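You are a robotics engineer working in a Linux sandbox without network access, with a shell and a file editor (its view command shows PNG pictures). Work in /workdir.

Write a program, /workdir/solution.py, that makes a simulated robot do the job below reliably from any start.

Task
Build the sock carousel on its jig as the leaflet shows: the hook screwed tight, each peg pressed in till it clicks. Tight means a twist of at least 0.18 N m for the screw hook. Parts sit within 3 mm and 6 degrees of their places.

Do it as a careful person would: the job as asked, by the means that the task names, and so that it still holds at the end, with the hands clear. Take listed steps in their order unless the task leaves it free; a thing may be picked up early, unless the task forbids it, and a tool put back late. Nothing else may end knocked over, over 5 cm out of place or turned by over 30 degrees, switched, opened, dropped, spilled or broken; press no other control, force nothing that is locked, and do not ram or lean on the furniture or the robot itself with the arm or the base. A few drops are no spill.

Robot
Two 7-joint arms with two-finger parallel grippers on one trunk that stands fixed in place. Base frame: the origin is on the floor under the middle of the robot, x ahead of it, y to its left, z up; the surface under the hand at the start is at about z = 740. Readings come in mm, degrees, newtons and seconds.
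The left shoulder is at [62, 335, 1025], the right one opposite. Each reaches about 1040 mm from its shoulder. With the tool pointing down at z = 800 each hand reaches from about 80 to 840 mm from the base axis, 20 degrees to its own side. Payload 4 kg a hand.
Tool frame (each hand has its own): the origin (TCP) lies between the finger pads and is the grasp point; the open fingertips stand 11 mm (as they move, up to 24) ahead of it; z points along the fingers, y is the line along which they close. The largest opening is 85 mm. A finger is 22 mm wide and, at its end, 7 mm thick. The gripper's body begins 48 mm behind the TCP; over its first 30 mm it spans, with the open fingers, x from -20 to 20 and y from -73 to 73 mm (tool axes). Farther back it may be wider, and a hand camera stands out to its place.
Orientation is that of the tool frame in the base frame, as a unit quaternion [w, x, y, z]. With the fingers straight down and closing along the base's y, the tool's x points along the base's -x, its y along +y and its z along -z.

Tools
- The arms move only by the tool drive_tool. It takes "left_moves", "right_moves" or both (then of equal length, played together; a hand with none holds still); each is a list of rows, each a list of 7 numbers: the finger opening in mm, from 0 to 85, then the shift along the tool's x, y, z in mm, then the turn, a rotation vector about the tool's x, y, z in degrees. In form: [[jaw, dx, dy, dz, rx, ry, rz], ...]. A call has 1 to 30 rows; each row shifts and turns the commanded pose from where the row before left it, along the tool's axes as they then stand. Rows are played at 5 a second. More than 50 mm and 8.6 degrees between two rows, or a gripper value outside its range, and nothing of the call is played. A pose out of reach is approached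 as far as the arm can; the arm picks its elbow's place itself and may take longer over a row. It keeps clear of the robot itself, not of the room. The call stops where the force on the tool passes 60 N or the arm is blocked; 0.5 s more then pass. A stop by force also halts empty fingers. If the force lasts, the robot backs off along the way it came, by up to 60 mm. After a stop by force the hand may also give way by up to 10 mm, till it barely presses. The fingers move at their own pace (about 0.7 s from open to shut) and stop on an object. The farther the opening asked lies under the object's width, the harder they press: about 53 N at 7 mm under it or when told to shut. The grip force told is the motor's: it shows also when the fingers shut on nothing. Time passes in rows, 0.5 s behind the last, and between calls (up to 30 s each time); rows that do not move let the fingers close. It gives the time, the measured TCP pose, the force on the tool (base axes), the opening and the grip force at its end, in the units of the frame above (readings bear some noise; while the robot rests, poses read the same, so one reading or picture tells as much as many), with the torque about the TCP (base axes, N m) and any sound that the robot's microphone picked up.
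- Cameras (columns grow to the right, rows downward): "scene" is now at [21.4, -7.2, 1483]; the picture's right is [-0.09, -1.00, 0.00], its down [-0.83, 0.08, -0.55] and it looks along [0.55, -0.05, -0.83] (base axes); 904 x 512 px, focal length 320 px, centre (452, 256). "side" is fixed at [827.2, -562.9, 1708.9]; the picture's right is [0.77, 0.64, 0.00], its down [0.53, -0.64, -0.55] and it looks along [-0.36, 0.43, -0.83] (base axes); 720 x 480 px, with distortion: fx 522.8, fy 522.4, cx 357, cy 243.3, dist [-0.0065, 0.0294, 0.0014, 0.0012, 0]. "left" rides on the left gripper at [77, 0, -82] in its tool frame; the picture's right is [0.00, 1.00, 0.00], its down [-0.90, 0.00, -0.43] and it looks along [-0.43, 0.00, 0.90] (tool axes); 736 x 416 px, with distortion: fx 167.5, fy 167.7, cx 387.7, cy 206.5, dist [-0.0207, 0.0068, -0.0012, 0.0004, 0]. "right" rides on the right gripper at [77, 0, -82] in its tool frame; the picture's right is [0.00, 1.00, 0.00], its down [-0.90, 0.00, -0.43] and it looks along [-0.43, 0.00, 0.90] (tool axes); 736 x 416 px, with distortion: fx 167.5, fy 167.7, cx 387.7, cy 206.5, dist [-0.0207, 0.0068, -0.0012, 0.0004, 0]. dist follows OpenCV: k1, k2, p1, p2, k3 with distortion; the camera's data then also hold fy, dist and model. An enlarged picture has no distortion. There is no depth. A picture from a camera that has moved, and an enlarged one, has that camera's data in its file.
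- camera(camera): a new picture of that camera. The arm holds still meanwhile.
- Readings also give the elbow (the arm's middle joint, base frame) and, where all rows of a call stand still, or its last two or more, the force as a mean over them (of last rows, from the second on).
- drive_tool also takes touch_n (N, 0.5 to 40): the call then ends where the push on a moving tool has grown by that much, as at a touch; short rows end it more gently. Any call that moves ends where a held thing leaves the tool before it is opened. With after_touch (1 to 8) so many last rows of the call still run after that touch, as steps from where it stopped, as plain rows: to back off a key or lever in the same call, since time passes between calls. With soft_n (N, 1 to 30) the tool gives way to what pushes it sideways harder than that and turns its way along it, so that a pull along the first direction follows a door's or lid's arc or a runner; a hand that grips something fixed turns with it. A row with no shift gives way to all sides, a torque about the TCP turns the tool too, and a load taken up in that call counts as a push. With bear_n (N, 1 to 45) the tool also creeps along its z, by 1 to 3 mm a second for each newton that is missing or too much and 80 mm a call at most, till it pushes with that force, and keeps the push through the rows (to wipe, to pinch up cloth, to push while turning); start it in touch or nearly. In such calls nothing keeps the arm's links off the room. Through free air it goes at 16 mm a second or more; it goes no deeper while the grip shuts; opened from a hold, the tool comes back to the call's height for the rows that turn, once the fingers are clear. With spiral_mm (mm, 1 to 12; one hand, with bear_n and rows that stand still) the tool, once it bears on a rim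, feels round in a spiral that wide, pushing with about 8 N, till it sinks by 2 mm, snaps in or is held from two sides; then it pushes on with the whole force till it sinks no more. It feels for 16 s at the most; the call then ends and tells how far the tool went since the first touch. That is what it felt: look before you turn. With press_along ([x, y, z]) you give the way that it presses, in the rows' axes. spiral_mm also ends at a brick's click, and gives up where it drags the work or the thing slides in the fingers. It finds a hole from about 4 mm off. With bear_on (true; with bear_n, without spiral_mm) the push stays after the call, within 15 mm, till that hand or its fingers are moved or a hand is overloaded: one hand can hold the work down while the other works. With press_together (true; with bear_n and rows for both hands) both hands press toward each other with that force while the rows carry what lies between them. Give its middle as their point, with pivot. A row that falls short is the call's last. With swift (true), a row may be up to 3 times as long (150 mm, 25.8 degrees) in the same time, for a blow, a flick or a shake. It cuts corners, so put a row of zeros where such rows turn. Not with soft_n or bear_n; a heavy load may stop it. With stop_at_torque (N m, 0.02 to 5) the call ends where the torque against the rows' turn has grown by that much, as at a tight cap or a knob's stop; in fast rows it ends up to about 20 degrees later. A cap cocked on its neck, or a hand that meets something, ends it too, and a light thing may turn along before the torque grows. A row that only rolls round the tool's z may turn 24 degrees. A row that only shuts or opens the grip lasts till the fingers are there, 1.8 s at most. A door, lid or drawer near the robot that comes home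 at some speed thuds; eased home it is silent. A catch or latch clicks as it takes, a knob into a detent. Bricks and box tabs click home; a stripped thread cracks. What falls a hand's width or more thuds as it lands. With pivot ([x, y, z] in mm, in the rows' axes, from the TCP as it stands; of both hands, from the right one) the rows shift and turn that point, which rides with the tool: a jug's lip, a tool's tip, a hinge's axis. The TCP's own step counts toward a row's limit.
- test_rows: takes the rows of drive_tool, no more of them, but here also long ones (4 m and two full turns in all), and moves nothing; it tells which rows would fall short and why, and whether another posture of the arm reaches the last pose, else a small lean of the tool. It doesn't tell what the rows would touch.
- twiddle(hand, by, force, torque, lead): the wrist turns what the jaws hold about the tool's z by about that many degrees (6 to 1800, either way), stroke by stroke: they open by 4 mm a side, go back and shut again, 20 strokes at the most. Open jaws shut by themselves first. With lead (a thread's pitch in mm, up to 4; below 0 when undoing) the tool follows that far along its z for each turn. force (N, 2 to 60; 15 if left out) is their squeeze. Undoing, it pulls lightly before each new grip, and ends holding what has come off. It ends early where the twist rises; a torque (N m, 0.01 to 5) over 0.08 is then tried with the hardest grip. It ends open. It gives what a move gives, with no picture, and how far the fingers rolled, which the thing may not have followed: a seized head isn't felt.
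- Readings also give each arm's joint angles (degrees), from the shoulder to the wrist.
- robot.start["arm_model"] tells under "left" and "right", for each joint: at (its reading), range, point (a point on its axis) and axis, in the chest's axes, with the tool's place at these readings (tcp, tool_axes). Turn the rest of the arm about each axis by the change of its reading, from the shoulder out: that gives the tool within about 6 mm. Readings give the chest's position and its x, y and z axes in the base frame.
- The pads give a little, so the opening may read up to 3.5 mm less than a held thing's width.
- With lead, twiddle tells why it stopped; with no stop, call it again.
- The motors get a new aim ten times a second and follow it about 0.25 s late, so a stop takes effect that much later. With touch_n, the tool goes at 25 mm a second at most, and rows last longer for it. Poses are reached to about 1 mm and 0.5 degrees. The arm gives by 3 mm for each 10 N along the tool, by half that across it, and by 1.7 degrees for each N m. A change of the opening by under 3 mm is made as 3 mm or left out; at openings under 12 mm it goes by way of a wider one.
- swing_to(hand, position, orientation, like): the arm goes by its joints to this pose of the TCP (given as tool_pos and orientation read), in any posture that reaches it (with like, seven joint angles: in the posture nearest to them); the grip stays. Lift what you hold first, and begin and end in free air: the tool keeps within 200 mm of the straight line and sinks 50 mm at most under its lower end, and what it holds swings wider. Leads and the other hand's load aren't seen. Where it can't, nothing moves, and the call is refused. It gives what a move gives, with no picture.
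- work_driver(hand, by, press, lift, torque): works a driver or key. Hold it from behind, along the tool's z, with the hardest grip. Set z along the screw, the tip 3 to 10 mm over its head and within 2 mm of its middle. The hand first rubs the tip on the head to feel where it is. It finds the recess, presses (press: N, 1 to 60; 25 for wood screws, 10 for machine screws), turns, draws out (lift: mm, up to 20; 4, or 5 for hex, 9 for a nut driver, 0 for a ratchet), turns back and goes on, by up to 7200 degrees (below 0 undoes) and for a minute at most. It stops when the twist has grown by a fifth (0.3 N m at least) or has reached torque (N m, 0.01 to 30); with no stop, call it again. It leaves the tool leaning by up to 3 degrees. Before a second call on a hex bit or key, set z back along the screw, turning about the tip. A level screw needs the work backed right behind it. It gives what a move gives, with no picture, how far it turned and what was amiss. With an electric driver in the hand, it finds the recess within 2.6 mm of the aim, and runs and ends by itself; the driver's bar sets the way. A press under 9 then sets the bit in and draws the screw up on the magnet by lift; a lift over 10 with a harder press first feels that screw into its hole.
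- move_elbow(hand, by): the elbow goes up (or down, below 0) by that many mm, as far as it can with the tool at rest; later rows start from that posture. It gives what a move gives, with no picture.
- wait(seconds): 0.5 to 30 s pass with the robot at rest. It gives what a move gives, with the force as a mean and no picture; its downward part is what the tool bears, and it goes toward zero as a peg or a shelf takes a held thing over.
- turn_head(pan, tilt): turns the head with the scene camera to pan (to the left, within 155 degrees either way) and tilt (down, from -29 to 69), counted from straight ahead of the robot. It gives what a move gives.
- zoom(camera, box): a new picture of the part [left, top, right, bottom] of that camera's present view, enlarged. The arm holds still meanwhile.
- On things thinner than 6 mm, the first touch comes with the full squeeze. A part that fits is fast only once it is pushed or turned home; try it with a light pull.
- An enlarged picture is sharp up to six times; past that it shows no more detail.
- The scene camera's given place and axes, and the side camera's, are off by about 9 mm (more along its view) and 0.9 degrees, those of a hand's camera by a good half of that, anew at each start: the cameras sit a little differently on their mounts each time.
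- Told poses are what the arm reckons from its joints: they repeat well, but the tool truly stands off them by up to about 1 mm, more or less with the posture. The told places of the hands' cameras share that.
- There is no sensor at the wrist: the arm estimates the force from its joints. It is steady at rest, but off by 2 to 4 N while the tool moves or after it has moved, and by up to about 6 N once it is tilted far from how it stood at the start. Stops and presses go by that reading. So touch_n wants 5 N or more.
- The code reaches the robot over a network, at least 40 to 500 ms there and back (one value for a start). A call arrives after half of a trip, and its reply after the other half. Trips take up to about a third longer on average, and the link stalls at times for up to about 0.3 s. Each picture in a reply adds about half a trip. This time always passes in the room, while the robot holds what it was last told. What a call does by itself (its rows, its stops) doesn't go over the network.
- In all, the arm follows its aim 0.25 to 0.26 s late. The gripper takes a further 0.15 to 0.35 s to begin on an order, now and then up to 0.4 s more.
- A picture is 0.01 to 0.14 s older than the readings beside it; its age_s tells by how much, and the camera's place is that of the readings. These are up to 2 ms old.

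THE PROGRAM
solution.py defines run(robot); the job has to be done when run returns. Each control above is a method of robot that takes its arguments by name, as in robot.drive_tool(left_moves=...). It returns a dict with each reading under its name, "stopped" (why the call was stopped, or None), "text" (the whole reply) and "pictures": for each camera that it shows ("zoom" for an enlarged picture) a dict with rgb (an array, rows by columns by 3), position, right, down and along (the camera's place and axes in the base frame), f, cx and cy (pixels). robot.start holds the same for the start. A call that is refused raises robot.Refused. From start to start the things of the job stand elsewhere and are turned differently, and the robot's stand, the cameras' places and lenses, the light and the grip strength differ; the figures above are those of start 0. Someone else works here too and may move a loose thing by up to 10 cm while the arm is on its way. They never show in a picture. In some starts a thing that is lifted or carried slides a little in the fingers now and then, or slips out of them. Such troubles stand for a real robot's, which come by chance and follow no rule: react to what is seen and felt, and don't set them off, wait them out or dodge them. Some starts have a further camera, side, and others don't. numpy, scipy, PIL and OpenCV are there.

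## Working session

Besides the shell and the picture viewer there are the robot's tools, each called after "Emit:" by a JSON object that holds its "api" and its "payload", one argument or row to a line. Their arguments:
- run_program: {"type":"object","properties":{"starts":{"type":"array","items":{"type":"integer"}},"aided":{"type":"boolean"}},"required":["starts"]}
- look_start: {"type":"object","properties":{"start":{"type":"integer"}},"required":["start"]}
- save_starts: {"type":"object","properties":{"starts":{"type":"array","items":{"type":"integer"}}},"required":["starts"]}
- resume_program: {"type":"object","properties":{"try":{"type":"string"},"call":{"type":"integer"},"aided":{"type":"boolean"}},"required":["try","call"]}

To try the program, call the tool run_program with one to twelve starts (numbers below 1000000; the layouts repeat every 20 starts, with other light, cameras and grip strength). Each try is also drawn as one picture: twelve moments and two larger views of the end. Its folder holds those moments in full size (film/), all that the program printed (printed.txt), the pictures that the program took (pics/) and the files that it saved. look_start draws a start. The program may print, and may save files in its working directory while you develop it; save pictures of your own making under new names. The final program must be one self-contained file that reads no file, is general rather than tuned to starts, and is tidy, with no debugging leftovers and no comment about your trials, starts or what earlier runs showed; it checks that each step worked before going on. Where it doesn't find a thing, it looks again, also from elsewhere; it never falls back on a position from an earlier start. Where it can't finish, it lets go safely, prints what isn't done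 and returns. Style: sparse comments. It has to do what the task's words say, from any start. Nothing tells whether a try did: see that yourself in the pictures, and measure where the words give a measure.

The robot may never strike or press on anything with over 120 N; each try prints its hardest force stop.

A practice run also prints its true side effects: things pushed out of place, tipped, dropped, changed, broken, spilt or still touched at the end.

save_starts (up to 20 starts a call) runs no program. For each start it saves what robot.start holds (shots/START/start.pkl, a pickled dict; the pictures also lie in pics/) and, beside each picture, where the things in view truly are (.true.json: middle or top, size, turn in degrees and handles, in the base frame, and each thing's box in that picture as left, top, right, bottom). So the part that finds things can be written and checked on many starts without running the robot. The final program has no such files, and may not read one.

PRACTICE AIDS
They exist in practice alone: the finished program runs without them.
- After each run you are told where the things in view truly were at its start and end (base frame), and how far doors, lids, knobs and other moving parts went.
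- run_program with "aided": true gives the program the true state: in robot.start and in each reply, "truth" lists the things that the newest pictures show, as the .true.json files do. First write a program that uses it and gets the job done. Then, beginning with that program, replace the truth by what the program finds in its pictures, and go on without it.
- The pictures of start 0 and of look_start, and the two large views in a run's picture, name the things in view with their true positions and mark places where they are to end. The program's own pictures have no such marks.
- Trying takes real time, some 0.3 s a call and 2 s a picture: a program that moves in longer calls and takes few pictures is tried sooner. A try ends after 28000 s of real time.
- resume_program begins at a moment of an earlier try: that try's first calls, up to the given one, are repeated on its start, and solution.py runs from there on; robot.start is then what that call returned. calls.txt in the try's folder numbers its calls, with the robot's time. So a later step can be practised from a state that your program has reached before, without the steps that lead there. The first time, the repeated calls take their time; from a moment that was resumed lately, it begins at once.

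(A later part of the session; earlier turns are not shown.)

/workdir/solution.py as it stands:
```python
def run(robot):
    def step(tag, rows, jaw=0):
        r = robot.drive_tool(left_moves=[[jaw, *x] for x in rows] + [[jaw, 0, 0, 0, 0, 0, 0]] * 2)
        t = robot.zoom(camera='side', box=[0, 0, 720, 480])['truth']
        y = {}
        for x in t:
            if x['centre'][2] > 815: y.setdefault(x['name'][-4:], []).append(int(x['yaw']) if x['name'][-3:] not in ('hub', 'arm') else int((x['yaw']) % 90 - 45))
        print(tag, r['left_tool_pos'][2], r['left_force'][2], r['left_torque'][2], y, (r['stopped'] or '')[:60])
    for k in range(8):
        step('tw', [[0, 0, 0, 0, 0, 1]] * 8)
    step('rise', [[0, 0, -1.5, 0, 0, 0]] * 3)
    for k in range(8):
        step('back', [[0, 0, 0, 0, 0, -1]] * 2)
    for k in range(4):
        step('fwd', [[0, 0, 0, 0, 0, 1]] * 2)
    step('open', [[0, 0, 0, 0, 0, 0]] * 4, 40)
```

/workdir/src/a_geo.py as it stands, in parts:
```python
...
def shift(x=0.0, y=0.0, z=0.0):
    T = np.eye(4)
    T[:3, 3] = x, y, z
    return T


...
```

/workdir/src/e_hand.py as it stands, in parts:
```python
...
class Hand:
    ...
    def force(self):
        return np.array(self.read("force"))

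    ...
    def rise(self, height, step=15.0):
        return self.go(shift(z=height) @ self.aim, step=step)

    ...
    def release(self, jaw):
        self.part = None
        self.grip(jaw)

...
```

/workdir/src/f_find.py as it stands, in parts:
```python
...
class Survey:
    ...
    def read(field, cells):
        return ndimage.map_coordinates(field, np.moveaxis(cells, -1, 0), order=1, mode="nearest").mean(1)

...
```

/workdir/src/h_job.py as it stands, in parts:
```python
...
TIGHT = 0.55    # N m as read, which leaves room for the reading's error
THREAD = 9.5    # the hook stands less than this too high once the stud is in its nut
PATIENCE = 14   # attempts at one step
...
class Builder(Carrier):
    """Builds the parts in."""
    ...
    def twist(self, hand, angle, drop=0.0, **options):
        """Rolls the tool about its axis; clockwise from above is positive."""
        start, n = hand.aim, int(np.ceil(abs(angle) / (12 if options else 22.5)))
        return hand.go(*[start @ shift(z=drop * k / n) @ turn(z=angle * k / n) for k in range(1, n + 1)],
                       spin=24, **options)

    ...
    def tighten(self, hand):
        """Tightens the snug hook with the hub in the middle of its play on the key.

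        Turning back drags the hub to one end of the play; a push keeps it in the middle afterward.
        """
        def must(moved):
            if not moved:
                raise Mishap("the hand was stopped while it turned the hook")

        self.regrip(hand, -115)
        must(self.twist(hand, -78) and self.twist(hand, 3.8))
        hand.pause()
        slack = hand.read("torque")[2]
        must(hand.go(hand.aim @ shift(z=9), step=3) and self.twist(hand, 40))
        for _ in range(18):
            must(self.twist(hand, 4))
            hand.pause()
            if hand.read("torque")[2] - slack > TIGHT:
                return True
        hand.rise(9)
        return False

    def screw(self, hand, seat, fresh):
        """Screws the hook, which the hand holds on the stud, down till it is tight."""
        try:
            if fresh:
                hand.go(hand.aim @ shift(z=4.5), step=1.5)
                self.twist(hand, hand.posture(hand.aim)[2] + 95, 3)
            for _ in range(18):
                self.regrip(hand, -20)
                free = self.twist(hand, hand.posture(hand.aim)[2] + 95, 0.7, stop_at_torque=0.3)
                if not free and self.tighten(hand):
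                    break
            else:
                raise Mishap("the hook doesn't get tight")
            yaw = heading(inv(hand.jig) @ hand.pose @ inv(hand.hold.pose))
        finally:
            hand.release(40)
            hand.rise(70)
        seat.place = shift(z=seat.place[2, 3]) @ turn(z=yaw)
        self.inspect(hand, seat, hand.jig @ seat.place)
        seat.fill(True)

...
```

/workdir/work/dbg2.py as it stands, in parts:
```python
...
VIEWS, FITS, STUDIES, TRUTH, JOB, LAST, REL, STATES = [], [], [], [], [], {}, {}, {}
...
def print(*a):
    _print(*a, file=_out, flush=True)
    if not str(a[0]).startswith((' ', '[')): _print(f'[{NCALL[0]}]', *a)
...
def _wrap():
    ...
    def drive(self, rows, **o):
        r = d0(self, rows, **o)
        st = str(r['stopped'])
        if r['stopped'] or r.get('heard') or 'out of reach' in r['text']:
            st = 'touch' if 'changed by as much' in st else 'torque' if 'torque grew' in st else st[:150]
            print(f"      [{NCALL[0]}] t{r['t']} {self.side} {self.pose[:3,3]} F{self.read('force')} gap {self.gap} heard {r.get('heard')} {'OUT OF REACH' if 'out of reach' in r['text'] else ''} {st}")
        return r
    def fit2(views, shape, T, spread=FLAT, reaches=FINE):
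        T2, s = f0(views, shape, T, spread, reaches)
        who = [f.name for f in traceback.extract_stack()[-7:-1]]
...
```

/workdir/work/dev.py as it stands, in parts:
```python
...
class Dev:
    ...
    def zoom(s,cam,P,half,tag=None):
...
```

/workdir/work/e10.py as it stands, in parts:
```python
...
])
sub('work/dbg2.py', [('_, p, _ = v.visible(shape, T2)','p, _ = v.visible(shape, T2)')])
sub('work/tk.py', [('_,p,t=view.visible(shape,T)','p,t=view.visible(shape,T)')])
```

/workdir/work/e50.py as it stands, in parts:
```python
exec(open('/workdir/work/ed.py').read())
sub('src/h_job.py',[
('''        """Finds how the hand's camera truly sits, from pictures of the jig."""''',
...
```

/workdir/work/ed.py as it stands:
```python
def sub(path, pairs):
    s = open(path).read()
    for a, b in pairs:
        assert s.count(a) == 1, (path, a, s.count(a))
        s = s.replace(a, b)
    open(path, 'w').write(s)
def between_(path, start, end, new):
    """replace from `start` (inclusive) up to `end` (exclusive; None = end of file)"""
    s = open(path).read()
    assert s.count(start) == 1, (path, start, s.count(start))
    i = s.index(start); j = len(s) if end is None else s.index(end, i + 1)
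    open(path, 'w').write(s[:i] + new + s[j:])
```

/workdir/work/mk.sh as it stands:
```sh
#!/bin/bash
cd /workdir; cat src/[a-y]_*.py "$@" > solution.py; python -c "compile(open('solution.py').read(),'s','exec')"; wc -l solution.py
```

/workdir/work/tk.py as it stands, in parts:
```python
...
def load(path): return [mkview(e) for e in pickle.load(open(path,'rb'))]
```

Emit:
{"api": "resume_program", "payload": {
  "try": "047_start219",
  "call": 325,
  "aided": true
}}

```text
start 219: the program ran to its end; ended at 659 s after 44 calls; force stops 0; side effects: none; picture: runs/050_start219/film.png
truly, at the start (base frame, mm): carousel hub middle [621.0, -234.0, 763.0], turned 16.0 degrees; carousel arm middle [484.0, 346.0, 746.0], turned -99.0 degrees; carousel arm middle [611.0, 376.0, 746.0], turned 4.0 degrees; carousel arm middle [620.0, -19.0, 746.0], turned 79.0 degrees; carousel arm middle [665.0, 233.0, 746.0], turned -177.0 degrees; hub cover middle [357.0, -180.0, 745.0], turned -93.0 degrees; red hanging peg middle [437.0, -291.0, 787.0], turned -76.0 degrees; yellow hanging peg middle [507.0, -326.0, 787.0], turned -76.0 degrees; red hanging peg middle [519.0, -374.0, 787.0], turned -76.0 degrees; yellow hanging peg middle [473.0, -437.0, 787.0], turned -76.0 degrees; red hanging peg middle [449.0, -340.0, 787.0], turned -76.0 degrees; yellow hanging peg middle [495.0, -277.0, 787.0], turned -76.0 degrees; red hanging peg middle [461.0, -389.0, 787.0], turned -76.0 degrees; yellow hanging peg middle [531.0, -423.0, 787.0], turned -76.0 degrees; screw hook middle [572.0, -143.0, 751.0], turned 77.0 degrees; peg rest middle [484.0, -357.0, 775.0], turned -76.0 degrees
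truly, at the end (base frame, mm): carousel hub middle [463.0, 0.0, 833.0], turned 42.0 degrees; carousel arm middle [523.0, -61.0, 828.0], turned -45.0 degrees; carousel arm middle [524.0, 60.0, 828.0], turned 45.0 degrees; carousel arm middle [403.0, 62.0, 828.0], turned 135.0 degrees; carousel arm middle [401.0, -60.0, 828.0], turned -135.0 degrees; hub cover middle [462.0, 1.0, 839.0], turned 106.0 degrees; red hanging peg middle [437.0, -291.0, 787.0], turned -76.0 degrees; yellow hanging peg middle [507.0, -326.0, 787.0], turned -76.0 degrees; red hanging peg middle [519.0, -374.0, 787.0], turned -76.0 degrees; yellow hanging peg middle [473.0, -437.0, 787.0], turned -76.0 degrees; red hanging peg middle [449.0, -340.0, 787.0], turned -76.0 degrees; yellow hanging peg middle [495.0, -277.0, 787.0], turned -76.0 degrees; red hanging peg middle [461.0, -389.0, 787.0], turned -76.0 degrees; yellow hanging peg middle [531.0, -423.0, 787.0], turned -76.0 degrees; screw hook middle [462.0, 0.0, 885.0], turned -161.0 degrees; peg rest middle [484.0, -357.0, 775.0], turned -76.0 degrees
tw 901.6 13.4 0.21 {' hub': [-4], ' arm': [0, 0, 0, 1], 'over': [108], 'hook': [-114]} 
tw 901.5 13.1 0.16 {' hub': [-4], ' arm': [0, 0, 0, 1], 'over': [107], 'hook': [-122]} 
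tw 901.5 13.2 0.29 {' hub': [-4], ' arm': [0, 0, 0, 0], 'over': [107], 'hook': [-129]} 
tw 901.5 14.1 0.32 {' hub': [-4], ' arm': [0, 0, 0, 0], 'over': [106], 'hook': [-138]} 
tw 901.5 14.0 0.4 {' hub': [-4], ' arm': [0, 0, 0, 0], 'over': [106], 'hook': [-145]} 
tw 901.4 13.5 0.3 {' hub': [-4], ' arm': [0, 0, 0, 0], 'over': [105], 'hook': [-153]} 
tw 901.4 13.3 0.37 {' hub': [-4], ' arm': [0, 0, 0, 0], 'over': [105], 'hook': [-160]} 
tw 901.4 13.1 0.33 {' hub': [-4], ' arm': [0, 0, 0, 0], 'over': [104], 'hook': [-167]} 
rise 901.4 6.1 0.19 {' hub': [-4], ' arm': [0, 0, 0, 0], 'over': [104], 'hook': [-168]} 
back 901.4 6.0 -0.02 {' hub': [-4], ' arm': [0, 0, 0, 0], 'over': [104], 'hook': [-168]} 
back 901.4 5.9 -0.2 {' hub': [-4], ' arm': [0, 0, 1, 1], 'over': [104], 'hook': [-167]} 
back 901.4 5.6 -0.32 {' hub': [-3], ' arm': [1, 1, 1, 1], 'over': [105], 'hook': [-167]} 
back 901.4 5.6 -0.37 {' hub': [-3], ' arm': [1, 1, 1, 1], 'over': [106], 'hook': [-165]} 
back 901.4 5.6 -0.32 {' hub': [-3], ' arm': [1, 1, 1, 1], 'over': [106], 'hook': [-163]} 
back 901.4 5.6 -0.45 {' hub': [-2], ' arm': [1, 1, 1, 1], 'over': [107], 'hook': [-161]} 
back 901.4 5.7 -0.42 {' hub': [-2], ' arm': [1, 1, 1, 1], 'over': [107], 'hook': [-159]} 
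back 901.4 5.2 -0.36 {' hub': [-2], ' arm': [1, 1, 1, 1], 'over': [108], 'hook': [-157]} 
fwd 901.4 4.5 0.02 {' hub': [-2], ' arm': [1, 1, 1, 1], 'over': [108], 'hook': [-157]} 
fwd 901.4 5.0 0.2 {' hub': [-3], ' arm': [0, 0, 0, 0], 'over': [107], 'hook': [-158]} 
fwd 901.4 5.9 0.51 {' hub': [-3], ' arm': [0, 0, 0, 0], 'over': [106], 'hook': [-159]} 
fwd 901.4 5.2 0.47 {' hub': [-3], ' arm': [0, 0, 0, 0], 'over': [106], 'hook': [-160]} 
open 901.6 -1.1 0.15 {' hub': [-3], ' arm': [0, 0, 0, 0], 'over': [106], 'hook': [-161]}
```

```bash
cd /workdir; head -8 runs/050_start219/printed.txt | cut -c1-200
```

```text
tw 901.6 13.4 0.21 {' hub': [-4], ' arm': [0, 0, 0, 1], 'over': [108], 'hook': [-114]} 
tw 901.5 13.1 0.16 {' hub': [-4], ' arm': [0, 0, 0, 1], 'over': [107], 'hook': [-122]} 
tw 901.5 13.2 0.29 {' hub': [-4], ' arm': [0, 0, 0, 0], 'over': [107], 'hook': [-129]} 
tw 901.5 14.1 0.32 {' hub': [-4], ' arm': [0, 0, 0, 0], 'over': [106], 'hook': [-138]} 
tw 901.5 14.0 0.4 {' hub': [-4], ' arm': [0, 0, 0, 0], 'over': [106], 'hook': [-145]} 
tw 901.4 13.5 0.3 {' hub': [-4], ' arm': [0, 0, 0, 0], 'over': [105], 'hook': [-153]} 
tw 901.4 13.3 0.37 {' hub': [-4], ' arm': [0, 0, 0, 0], 'over': [105], 'hook': [-160]} 
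tw 901.4 13.1 0.33 {' hub': [-4], ' arm': [0, 0, 0, 0], 'over': [104], 'hook': [-167]} 
```

```bash
cd /workdir && cat > work/exp_tight.py <<'EOF'
PUSH = 20
def run(robot):
    side = 'left'
    def step(tag, rows, jaw=0, look=True):
        r = robot.drive_tool(**{side + '_moves': [[jaw, *x] for x in rows]})
        st = r['stopped']
        r = robot.drive_tool(**{side + '_moves': [[jaw, 0, 0, 0, 0, 0, 0]] * 2})
        y = {}
        for x in robot.zoom(camera=side, box=[0, 0, 736, 416])['truth'] if look else []:
            if x['centre'][2] > 815: y.setdefault(x['name'][-4:], []).append(int(x['yaw']) if x['name'][-3:] not in ('hub', 'arm') else int((x['yaw']) % 90 - 45))
        print(tag, r[side + '_tool_pos'][2], r[side + '_force'][2], r[side + '_torque'][2], *y.values(), (st or '')[:60])
    step('start', [[0, 0, 0, 0, 0, 0]])
    step('back', [[0, 0, 0, 0, 0, -19.5]] * 4)
    step('mid', [[0, 0, 0, 0, 0, 3.8]])
    step('push', [[0, 0, PUSH / 4, 0, 0, 0]] * 4)
    step('40', [[0, 0, 0, 0, 0, 20]] * 2)
    for k in range(14):
        step('tw', [[0, 0, 0, 0, 0, 4]] * 2)
    step('open', [[0, 0, 0, 0, 0, 0]] * 4, 40)
EOF
cp work/exp_tight.py solution.py
```

```text
(no output)
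```

Emit:
{"api": "resume_program", "payload": {
  "try": "047_start219",
  "call": 300,
  "aided": true
}}

```text
start 219: the program ran to its end; ended at 633 s after 60 calls; force stops 0; side effects: none; picture: runs/051_start219/film.png
truly, at the start (base frame, mm): carousel hub middle [621.0, -234.0, 763.0], turned 16.0 degrees; carousel arm middle [484.0, 346.0, 746.0], turned -99.0 degrees; carousel arm middle [611.0, 376.0, 746.0], turned 4.0 degrees; carousel arm middle [620.0, -19.0, 746.0], turned 79.0 degrees; carousel arm middle [665.0, 233.0, 746.0], turned -177.0 degrees; hub cover middle [357.0, -180.0, 745.0], turned -93.0 degrees; red hanging peg middle [437.0, -291.0, 787.0], turned -76.0 degrees; yellow hanging peg middle [507.0, -326.0, 787.0], turned -76.0 degrees; red hanging peg middle [519.0, -374.0, 787.0], turned -76.0 degrees; yellow hanging peg middle [473.0, -437.0, 787.0], turned -76.0 degrees; red hanging peg middle [449.0, -340.0, 787.0], turned -76.0 degrees; yellow hanging peg middle [495.0, -277.0, 787.0], turned -76.0 degrees; red hanging peg middle [461.0, -389.0, 787.0], turned -76.0 degrees; yellow hanging peg middle [531.0, -423.0, 787.0], turned -76.0 degrees; screw hook middle [572.0, -143.0, 751.0], turned 77.0 degrees; peg rest middle [484.0, -357.0, 775.0], turned -76.0 degrees
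truly, at the end (base frame, mm): carousel hub middle [463.0, 0.0, 833.0], turned 44.0 degrees; carousel arm middle [523.0, -61.0, 828.0], turned -45.0 degrees; carousel arm middle [524.0, 60.0, 828.0], turned 44.0 degrees; carousel arm middle [402.0, 62.0, 828.0], turned 135.0 degrees; carousel arm middle [402.0, -60.0, 828.0], turned -135.0 degrees; hub cover middle [462.0, 1.0, 839.0], turned 110.0 degrees; red hanging peg middle [437.0, -291.0, 787.0], turned -76.0 degrees; yellow hanging peg middle [507.0, -326.0, 787.0], turned -76.0 degrees; red hanging peg middle [519.0, -374.0, 787.0], turned -76.0 degrees; yellow hanging peg middle [473.0, -437.0, 787.0], turned -76.0 degrees; red hanging peg middle [449.0, -340.0, 787.0], turned -76.0 degrees; yellow hanging peg middle [495.0, -277.0, 787.0], turned -76.0 degrees; red hanging peg middle [461.0, -389.0, 787.0], turned -76.0 degrees; yellow hanging peg middle [531.0, -423.0, 787.0], turned -76.0 degrees; screw hook middle [462.0, 0.0, 885.0], turned -168.0 degrees; peg rest middle [484.0, -357.0, 775.0], turned -76.0 degrees
start 902.1 0.7 -0.07 [-3] [1, 1, 1, 1] [110] [-101] 
back 902.4 0.1 0.01 [4] [0, 0, 0, 0] [113] [-23] 
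mid 902.4 0.4 0.15 [0] [0, 0, 0, 0] [112] [-27] 
push 902.1 36.3 0.15 [0] [0, 0, 0, 0] [112] [-27] 
40 901.8 35.0 0.08 [0] [0, 1, 0, 0] [112] [-67] 
tw 901.8 35.0 -0.01 [0] [0, 1, 0, 0] [112] [-74] 
tw 901.7 34.8 -0.02 [0] [0, 0, 0, 0] [112] [-83] 
tw 901.7 34.4 0.09 [0] [0, 0, 0, 0] [112] [-90] 
tw 901.6 34.6 0.18 [0] [0, 0, 0, 0] [111] [-98] 
tw 901.6 34.6 0.05 [0] [0, 0, 0, 0] [111] [-106] 
tw 901.6 34.1 0.2 [-1] [0, 0, 0, 0] [111] [-113] 
tw 901.6 32.7 0.28 [-1] [0, 0, 0, 0] [111] [-121] 
tw 901.6 31.7 0.47 [-1] [0, 0, 0, 0] [111] [-128] 
tw 901.6 31.7 0.45 [-1] [0, 0, 0, 0] [110] [-135] 
tw 901.5 32.4 0.63 [-1] [0, 0, 0, 0] [110] [-142] 
tw 901.5 31.1 0.73 [-1] [0, 0, 0, 0] [110] [-149] 
tw 901.5 31.3 1.01 [-1] [0, -1, 0, 0] [110] [-155] 
tw 901.5 30.5 1.11 [-1] [0, -1, 0, 0] [110] [-162] 
tw 901.0 29.5 1.17 [-1] [0, -1, 0, 0] [110] [-168] 
open 901.8 -1.3 -0.05 [-1] [0, -1, 0, 0] [110] [-168]
```

```bash
cd /workdir && cat > work/e51.py <<'EOF'
exec(open('/workdir/work/ed.py').read())
sub('src/h_job.py',[
('''THREAD = 9.5 ''','''PUSH = 32.0     # N on the hook that keep the hub from turning on its key
THREAD = 9.5 '''),
('''        slack = hand.read("torque")[2]
        must(hand.go(hand.aim @ shift(z=9), step=3) and self.twist(hand, 40))
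''','''        slack, unloaded = hand.read("torque")[2], hand.force[2]
        must(hand.go(hand.aim @ shift(z=10), step=3))
        depth = 10 * PUSH / np.clip(hand.force[2] - unloaded, 13, PUSH)
        must(hand.go(hand.aim @ shift(z=depth - 10), step=3) and self.twist(hand, 40))
'''),
('''        hand.rise(9)
        return False
''','''        hand.rise(depth, 6)
        return False
'''),
])
sub('work/dbg2.py',[
('''        return r
    Builder.twist = twist
''','''        if LAST.get('truth') and (angle in (-78, 3.8, 40) or angle == 4 and hand.read('torque')[2] > .3):
            tr = self.robot._r.zoom(camera=hand.side, box=[0, 0, 736, 416])['truth']
            print(f"      YAW after {angle}", [(x['name'][-3:], int(x['yaw'] % 90 - 45)) for x in tr if x['centre'][2] > 820 and x['name'][-3:] in ('hub', 'arm')])
        return r
    Builder.twist = twist
''')])
EOF
python work/e51.py && sed -n '/def tighten/,/def screw/p' src/h_job.py && work/mk.sh work/dbg2.py && df -h /workdir | tail -1 && du -sh runs
```

```text
    def tighten(self, hand):
        """Tightens the snug hook with the hub in the middle of its play on the key.

        Turning back drags the hub to one end of the play; a push keeps it in the middle afterward.
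        """
        def must(moved):
            if not moved:
                raise Mishap("the hand was stopped while it turned the hook")

        self.regrip(hand, -115)
        must(self.twist(hand, -78) and self.twist(hand, 3.8))
        hand.pause()
        slack, unloaded = hand.read("torque")[2], hand.force[2]
        must(hand.go(hand.aim @ shift(z=10), step=3))
        depth = 10 * PUSH / np.clip(hand.force[2] - unloaded, 13, PUSH)
        must(hand.go(hand.aim @ shift(z=depth - 10), step=3) and self.twist(hand, 40))
        for _ in range(18):
            must(self.twist(hand, 4))
            hand.pause()
            if hand.read("torque")[2] - slack > TIGHT:
                return True
        hand.rise(depth, 6)
        return False

    def screw(self, hand, seat, fresh):
2335 solution.py
/dev/vda        252G  4.6G   77G   6% /
2.2G	runs
```

```bash
cd /workdir && python - <<'EOF'
exec(open('/workdir/work/tk.py').read())
for r in ('047_start109','047_start221','047_start250','047_start273'):
    L=pickle.load(open(f'runs/{r}/log2.pkl','rb'))
    for f in L['fits']:
        if f['who']=='inspect' and abs(f['T'][2,3]-844)<4: print(r,(L['views'][f['view']]['told']@inv(CAMERA))[:3,3])
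EOF
cat > work/e52.py <<'EOF'
exec(open('/workdir/work/ed.py').read())
sub('src/h_job.py',[
('''            if hand.read("torque")[2] - slack > TIGHT:
                return True
        hand.rise(depth, 6)
        return False
''','''            if tight := hand.read("torque")[2] - slack > TIGHT:
                self.twist(hand, -3)
                break
        hand.rise(depth, 6)
        return tight
'''),
('''        finally:
            hand.release(40)
            hand.rise(70)
''','''        finally:
            hand.release(40)
            hand.aim = hand.pose
            hand.rise(70)
'''),
])
EOF
python work/e52.py && work/mk.sh work/dbg2.py
```

```text
047_start109 [463.89  50.16 963.19]
047_start221 [413.01  -0.19 964.91]
047_start250 [361.17 100.32 961.51]
047_start273 [462.89 -50.44 962.52]
2337 solution.py
```

```bash
cd /workdir && python - <<'EOF'
exec(open('/workdir/work/ed.py').read())
sub('src/h_job.py',[('''            hand.release(40)
            hand.aim = hand.pose
''','''            hand.release(40)
''')])
EOF
work/mk.sh work/dbg2.py; python work/undef.py | head; cp -r src bak/src_052
```

```text
2336 solution.py
unused local back in add
unused local side in edges
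unused local r in edges
unused local step in gripper_cloud
unused local middle in stray_pose
unused local x in overhead
unused local y in overhead
unused local now in open_seats
unused local last in open_seats
unused local grips in takes
```

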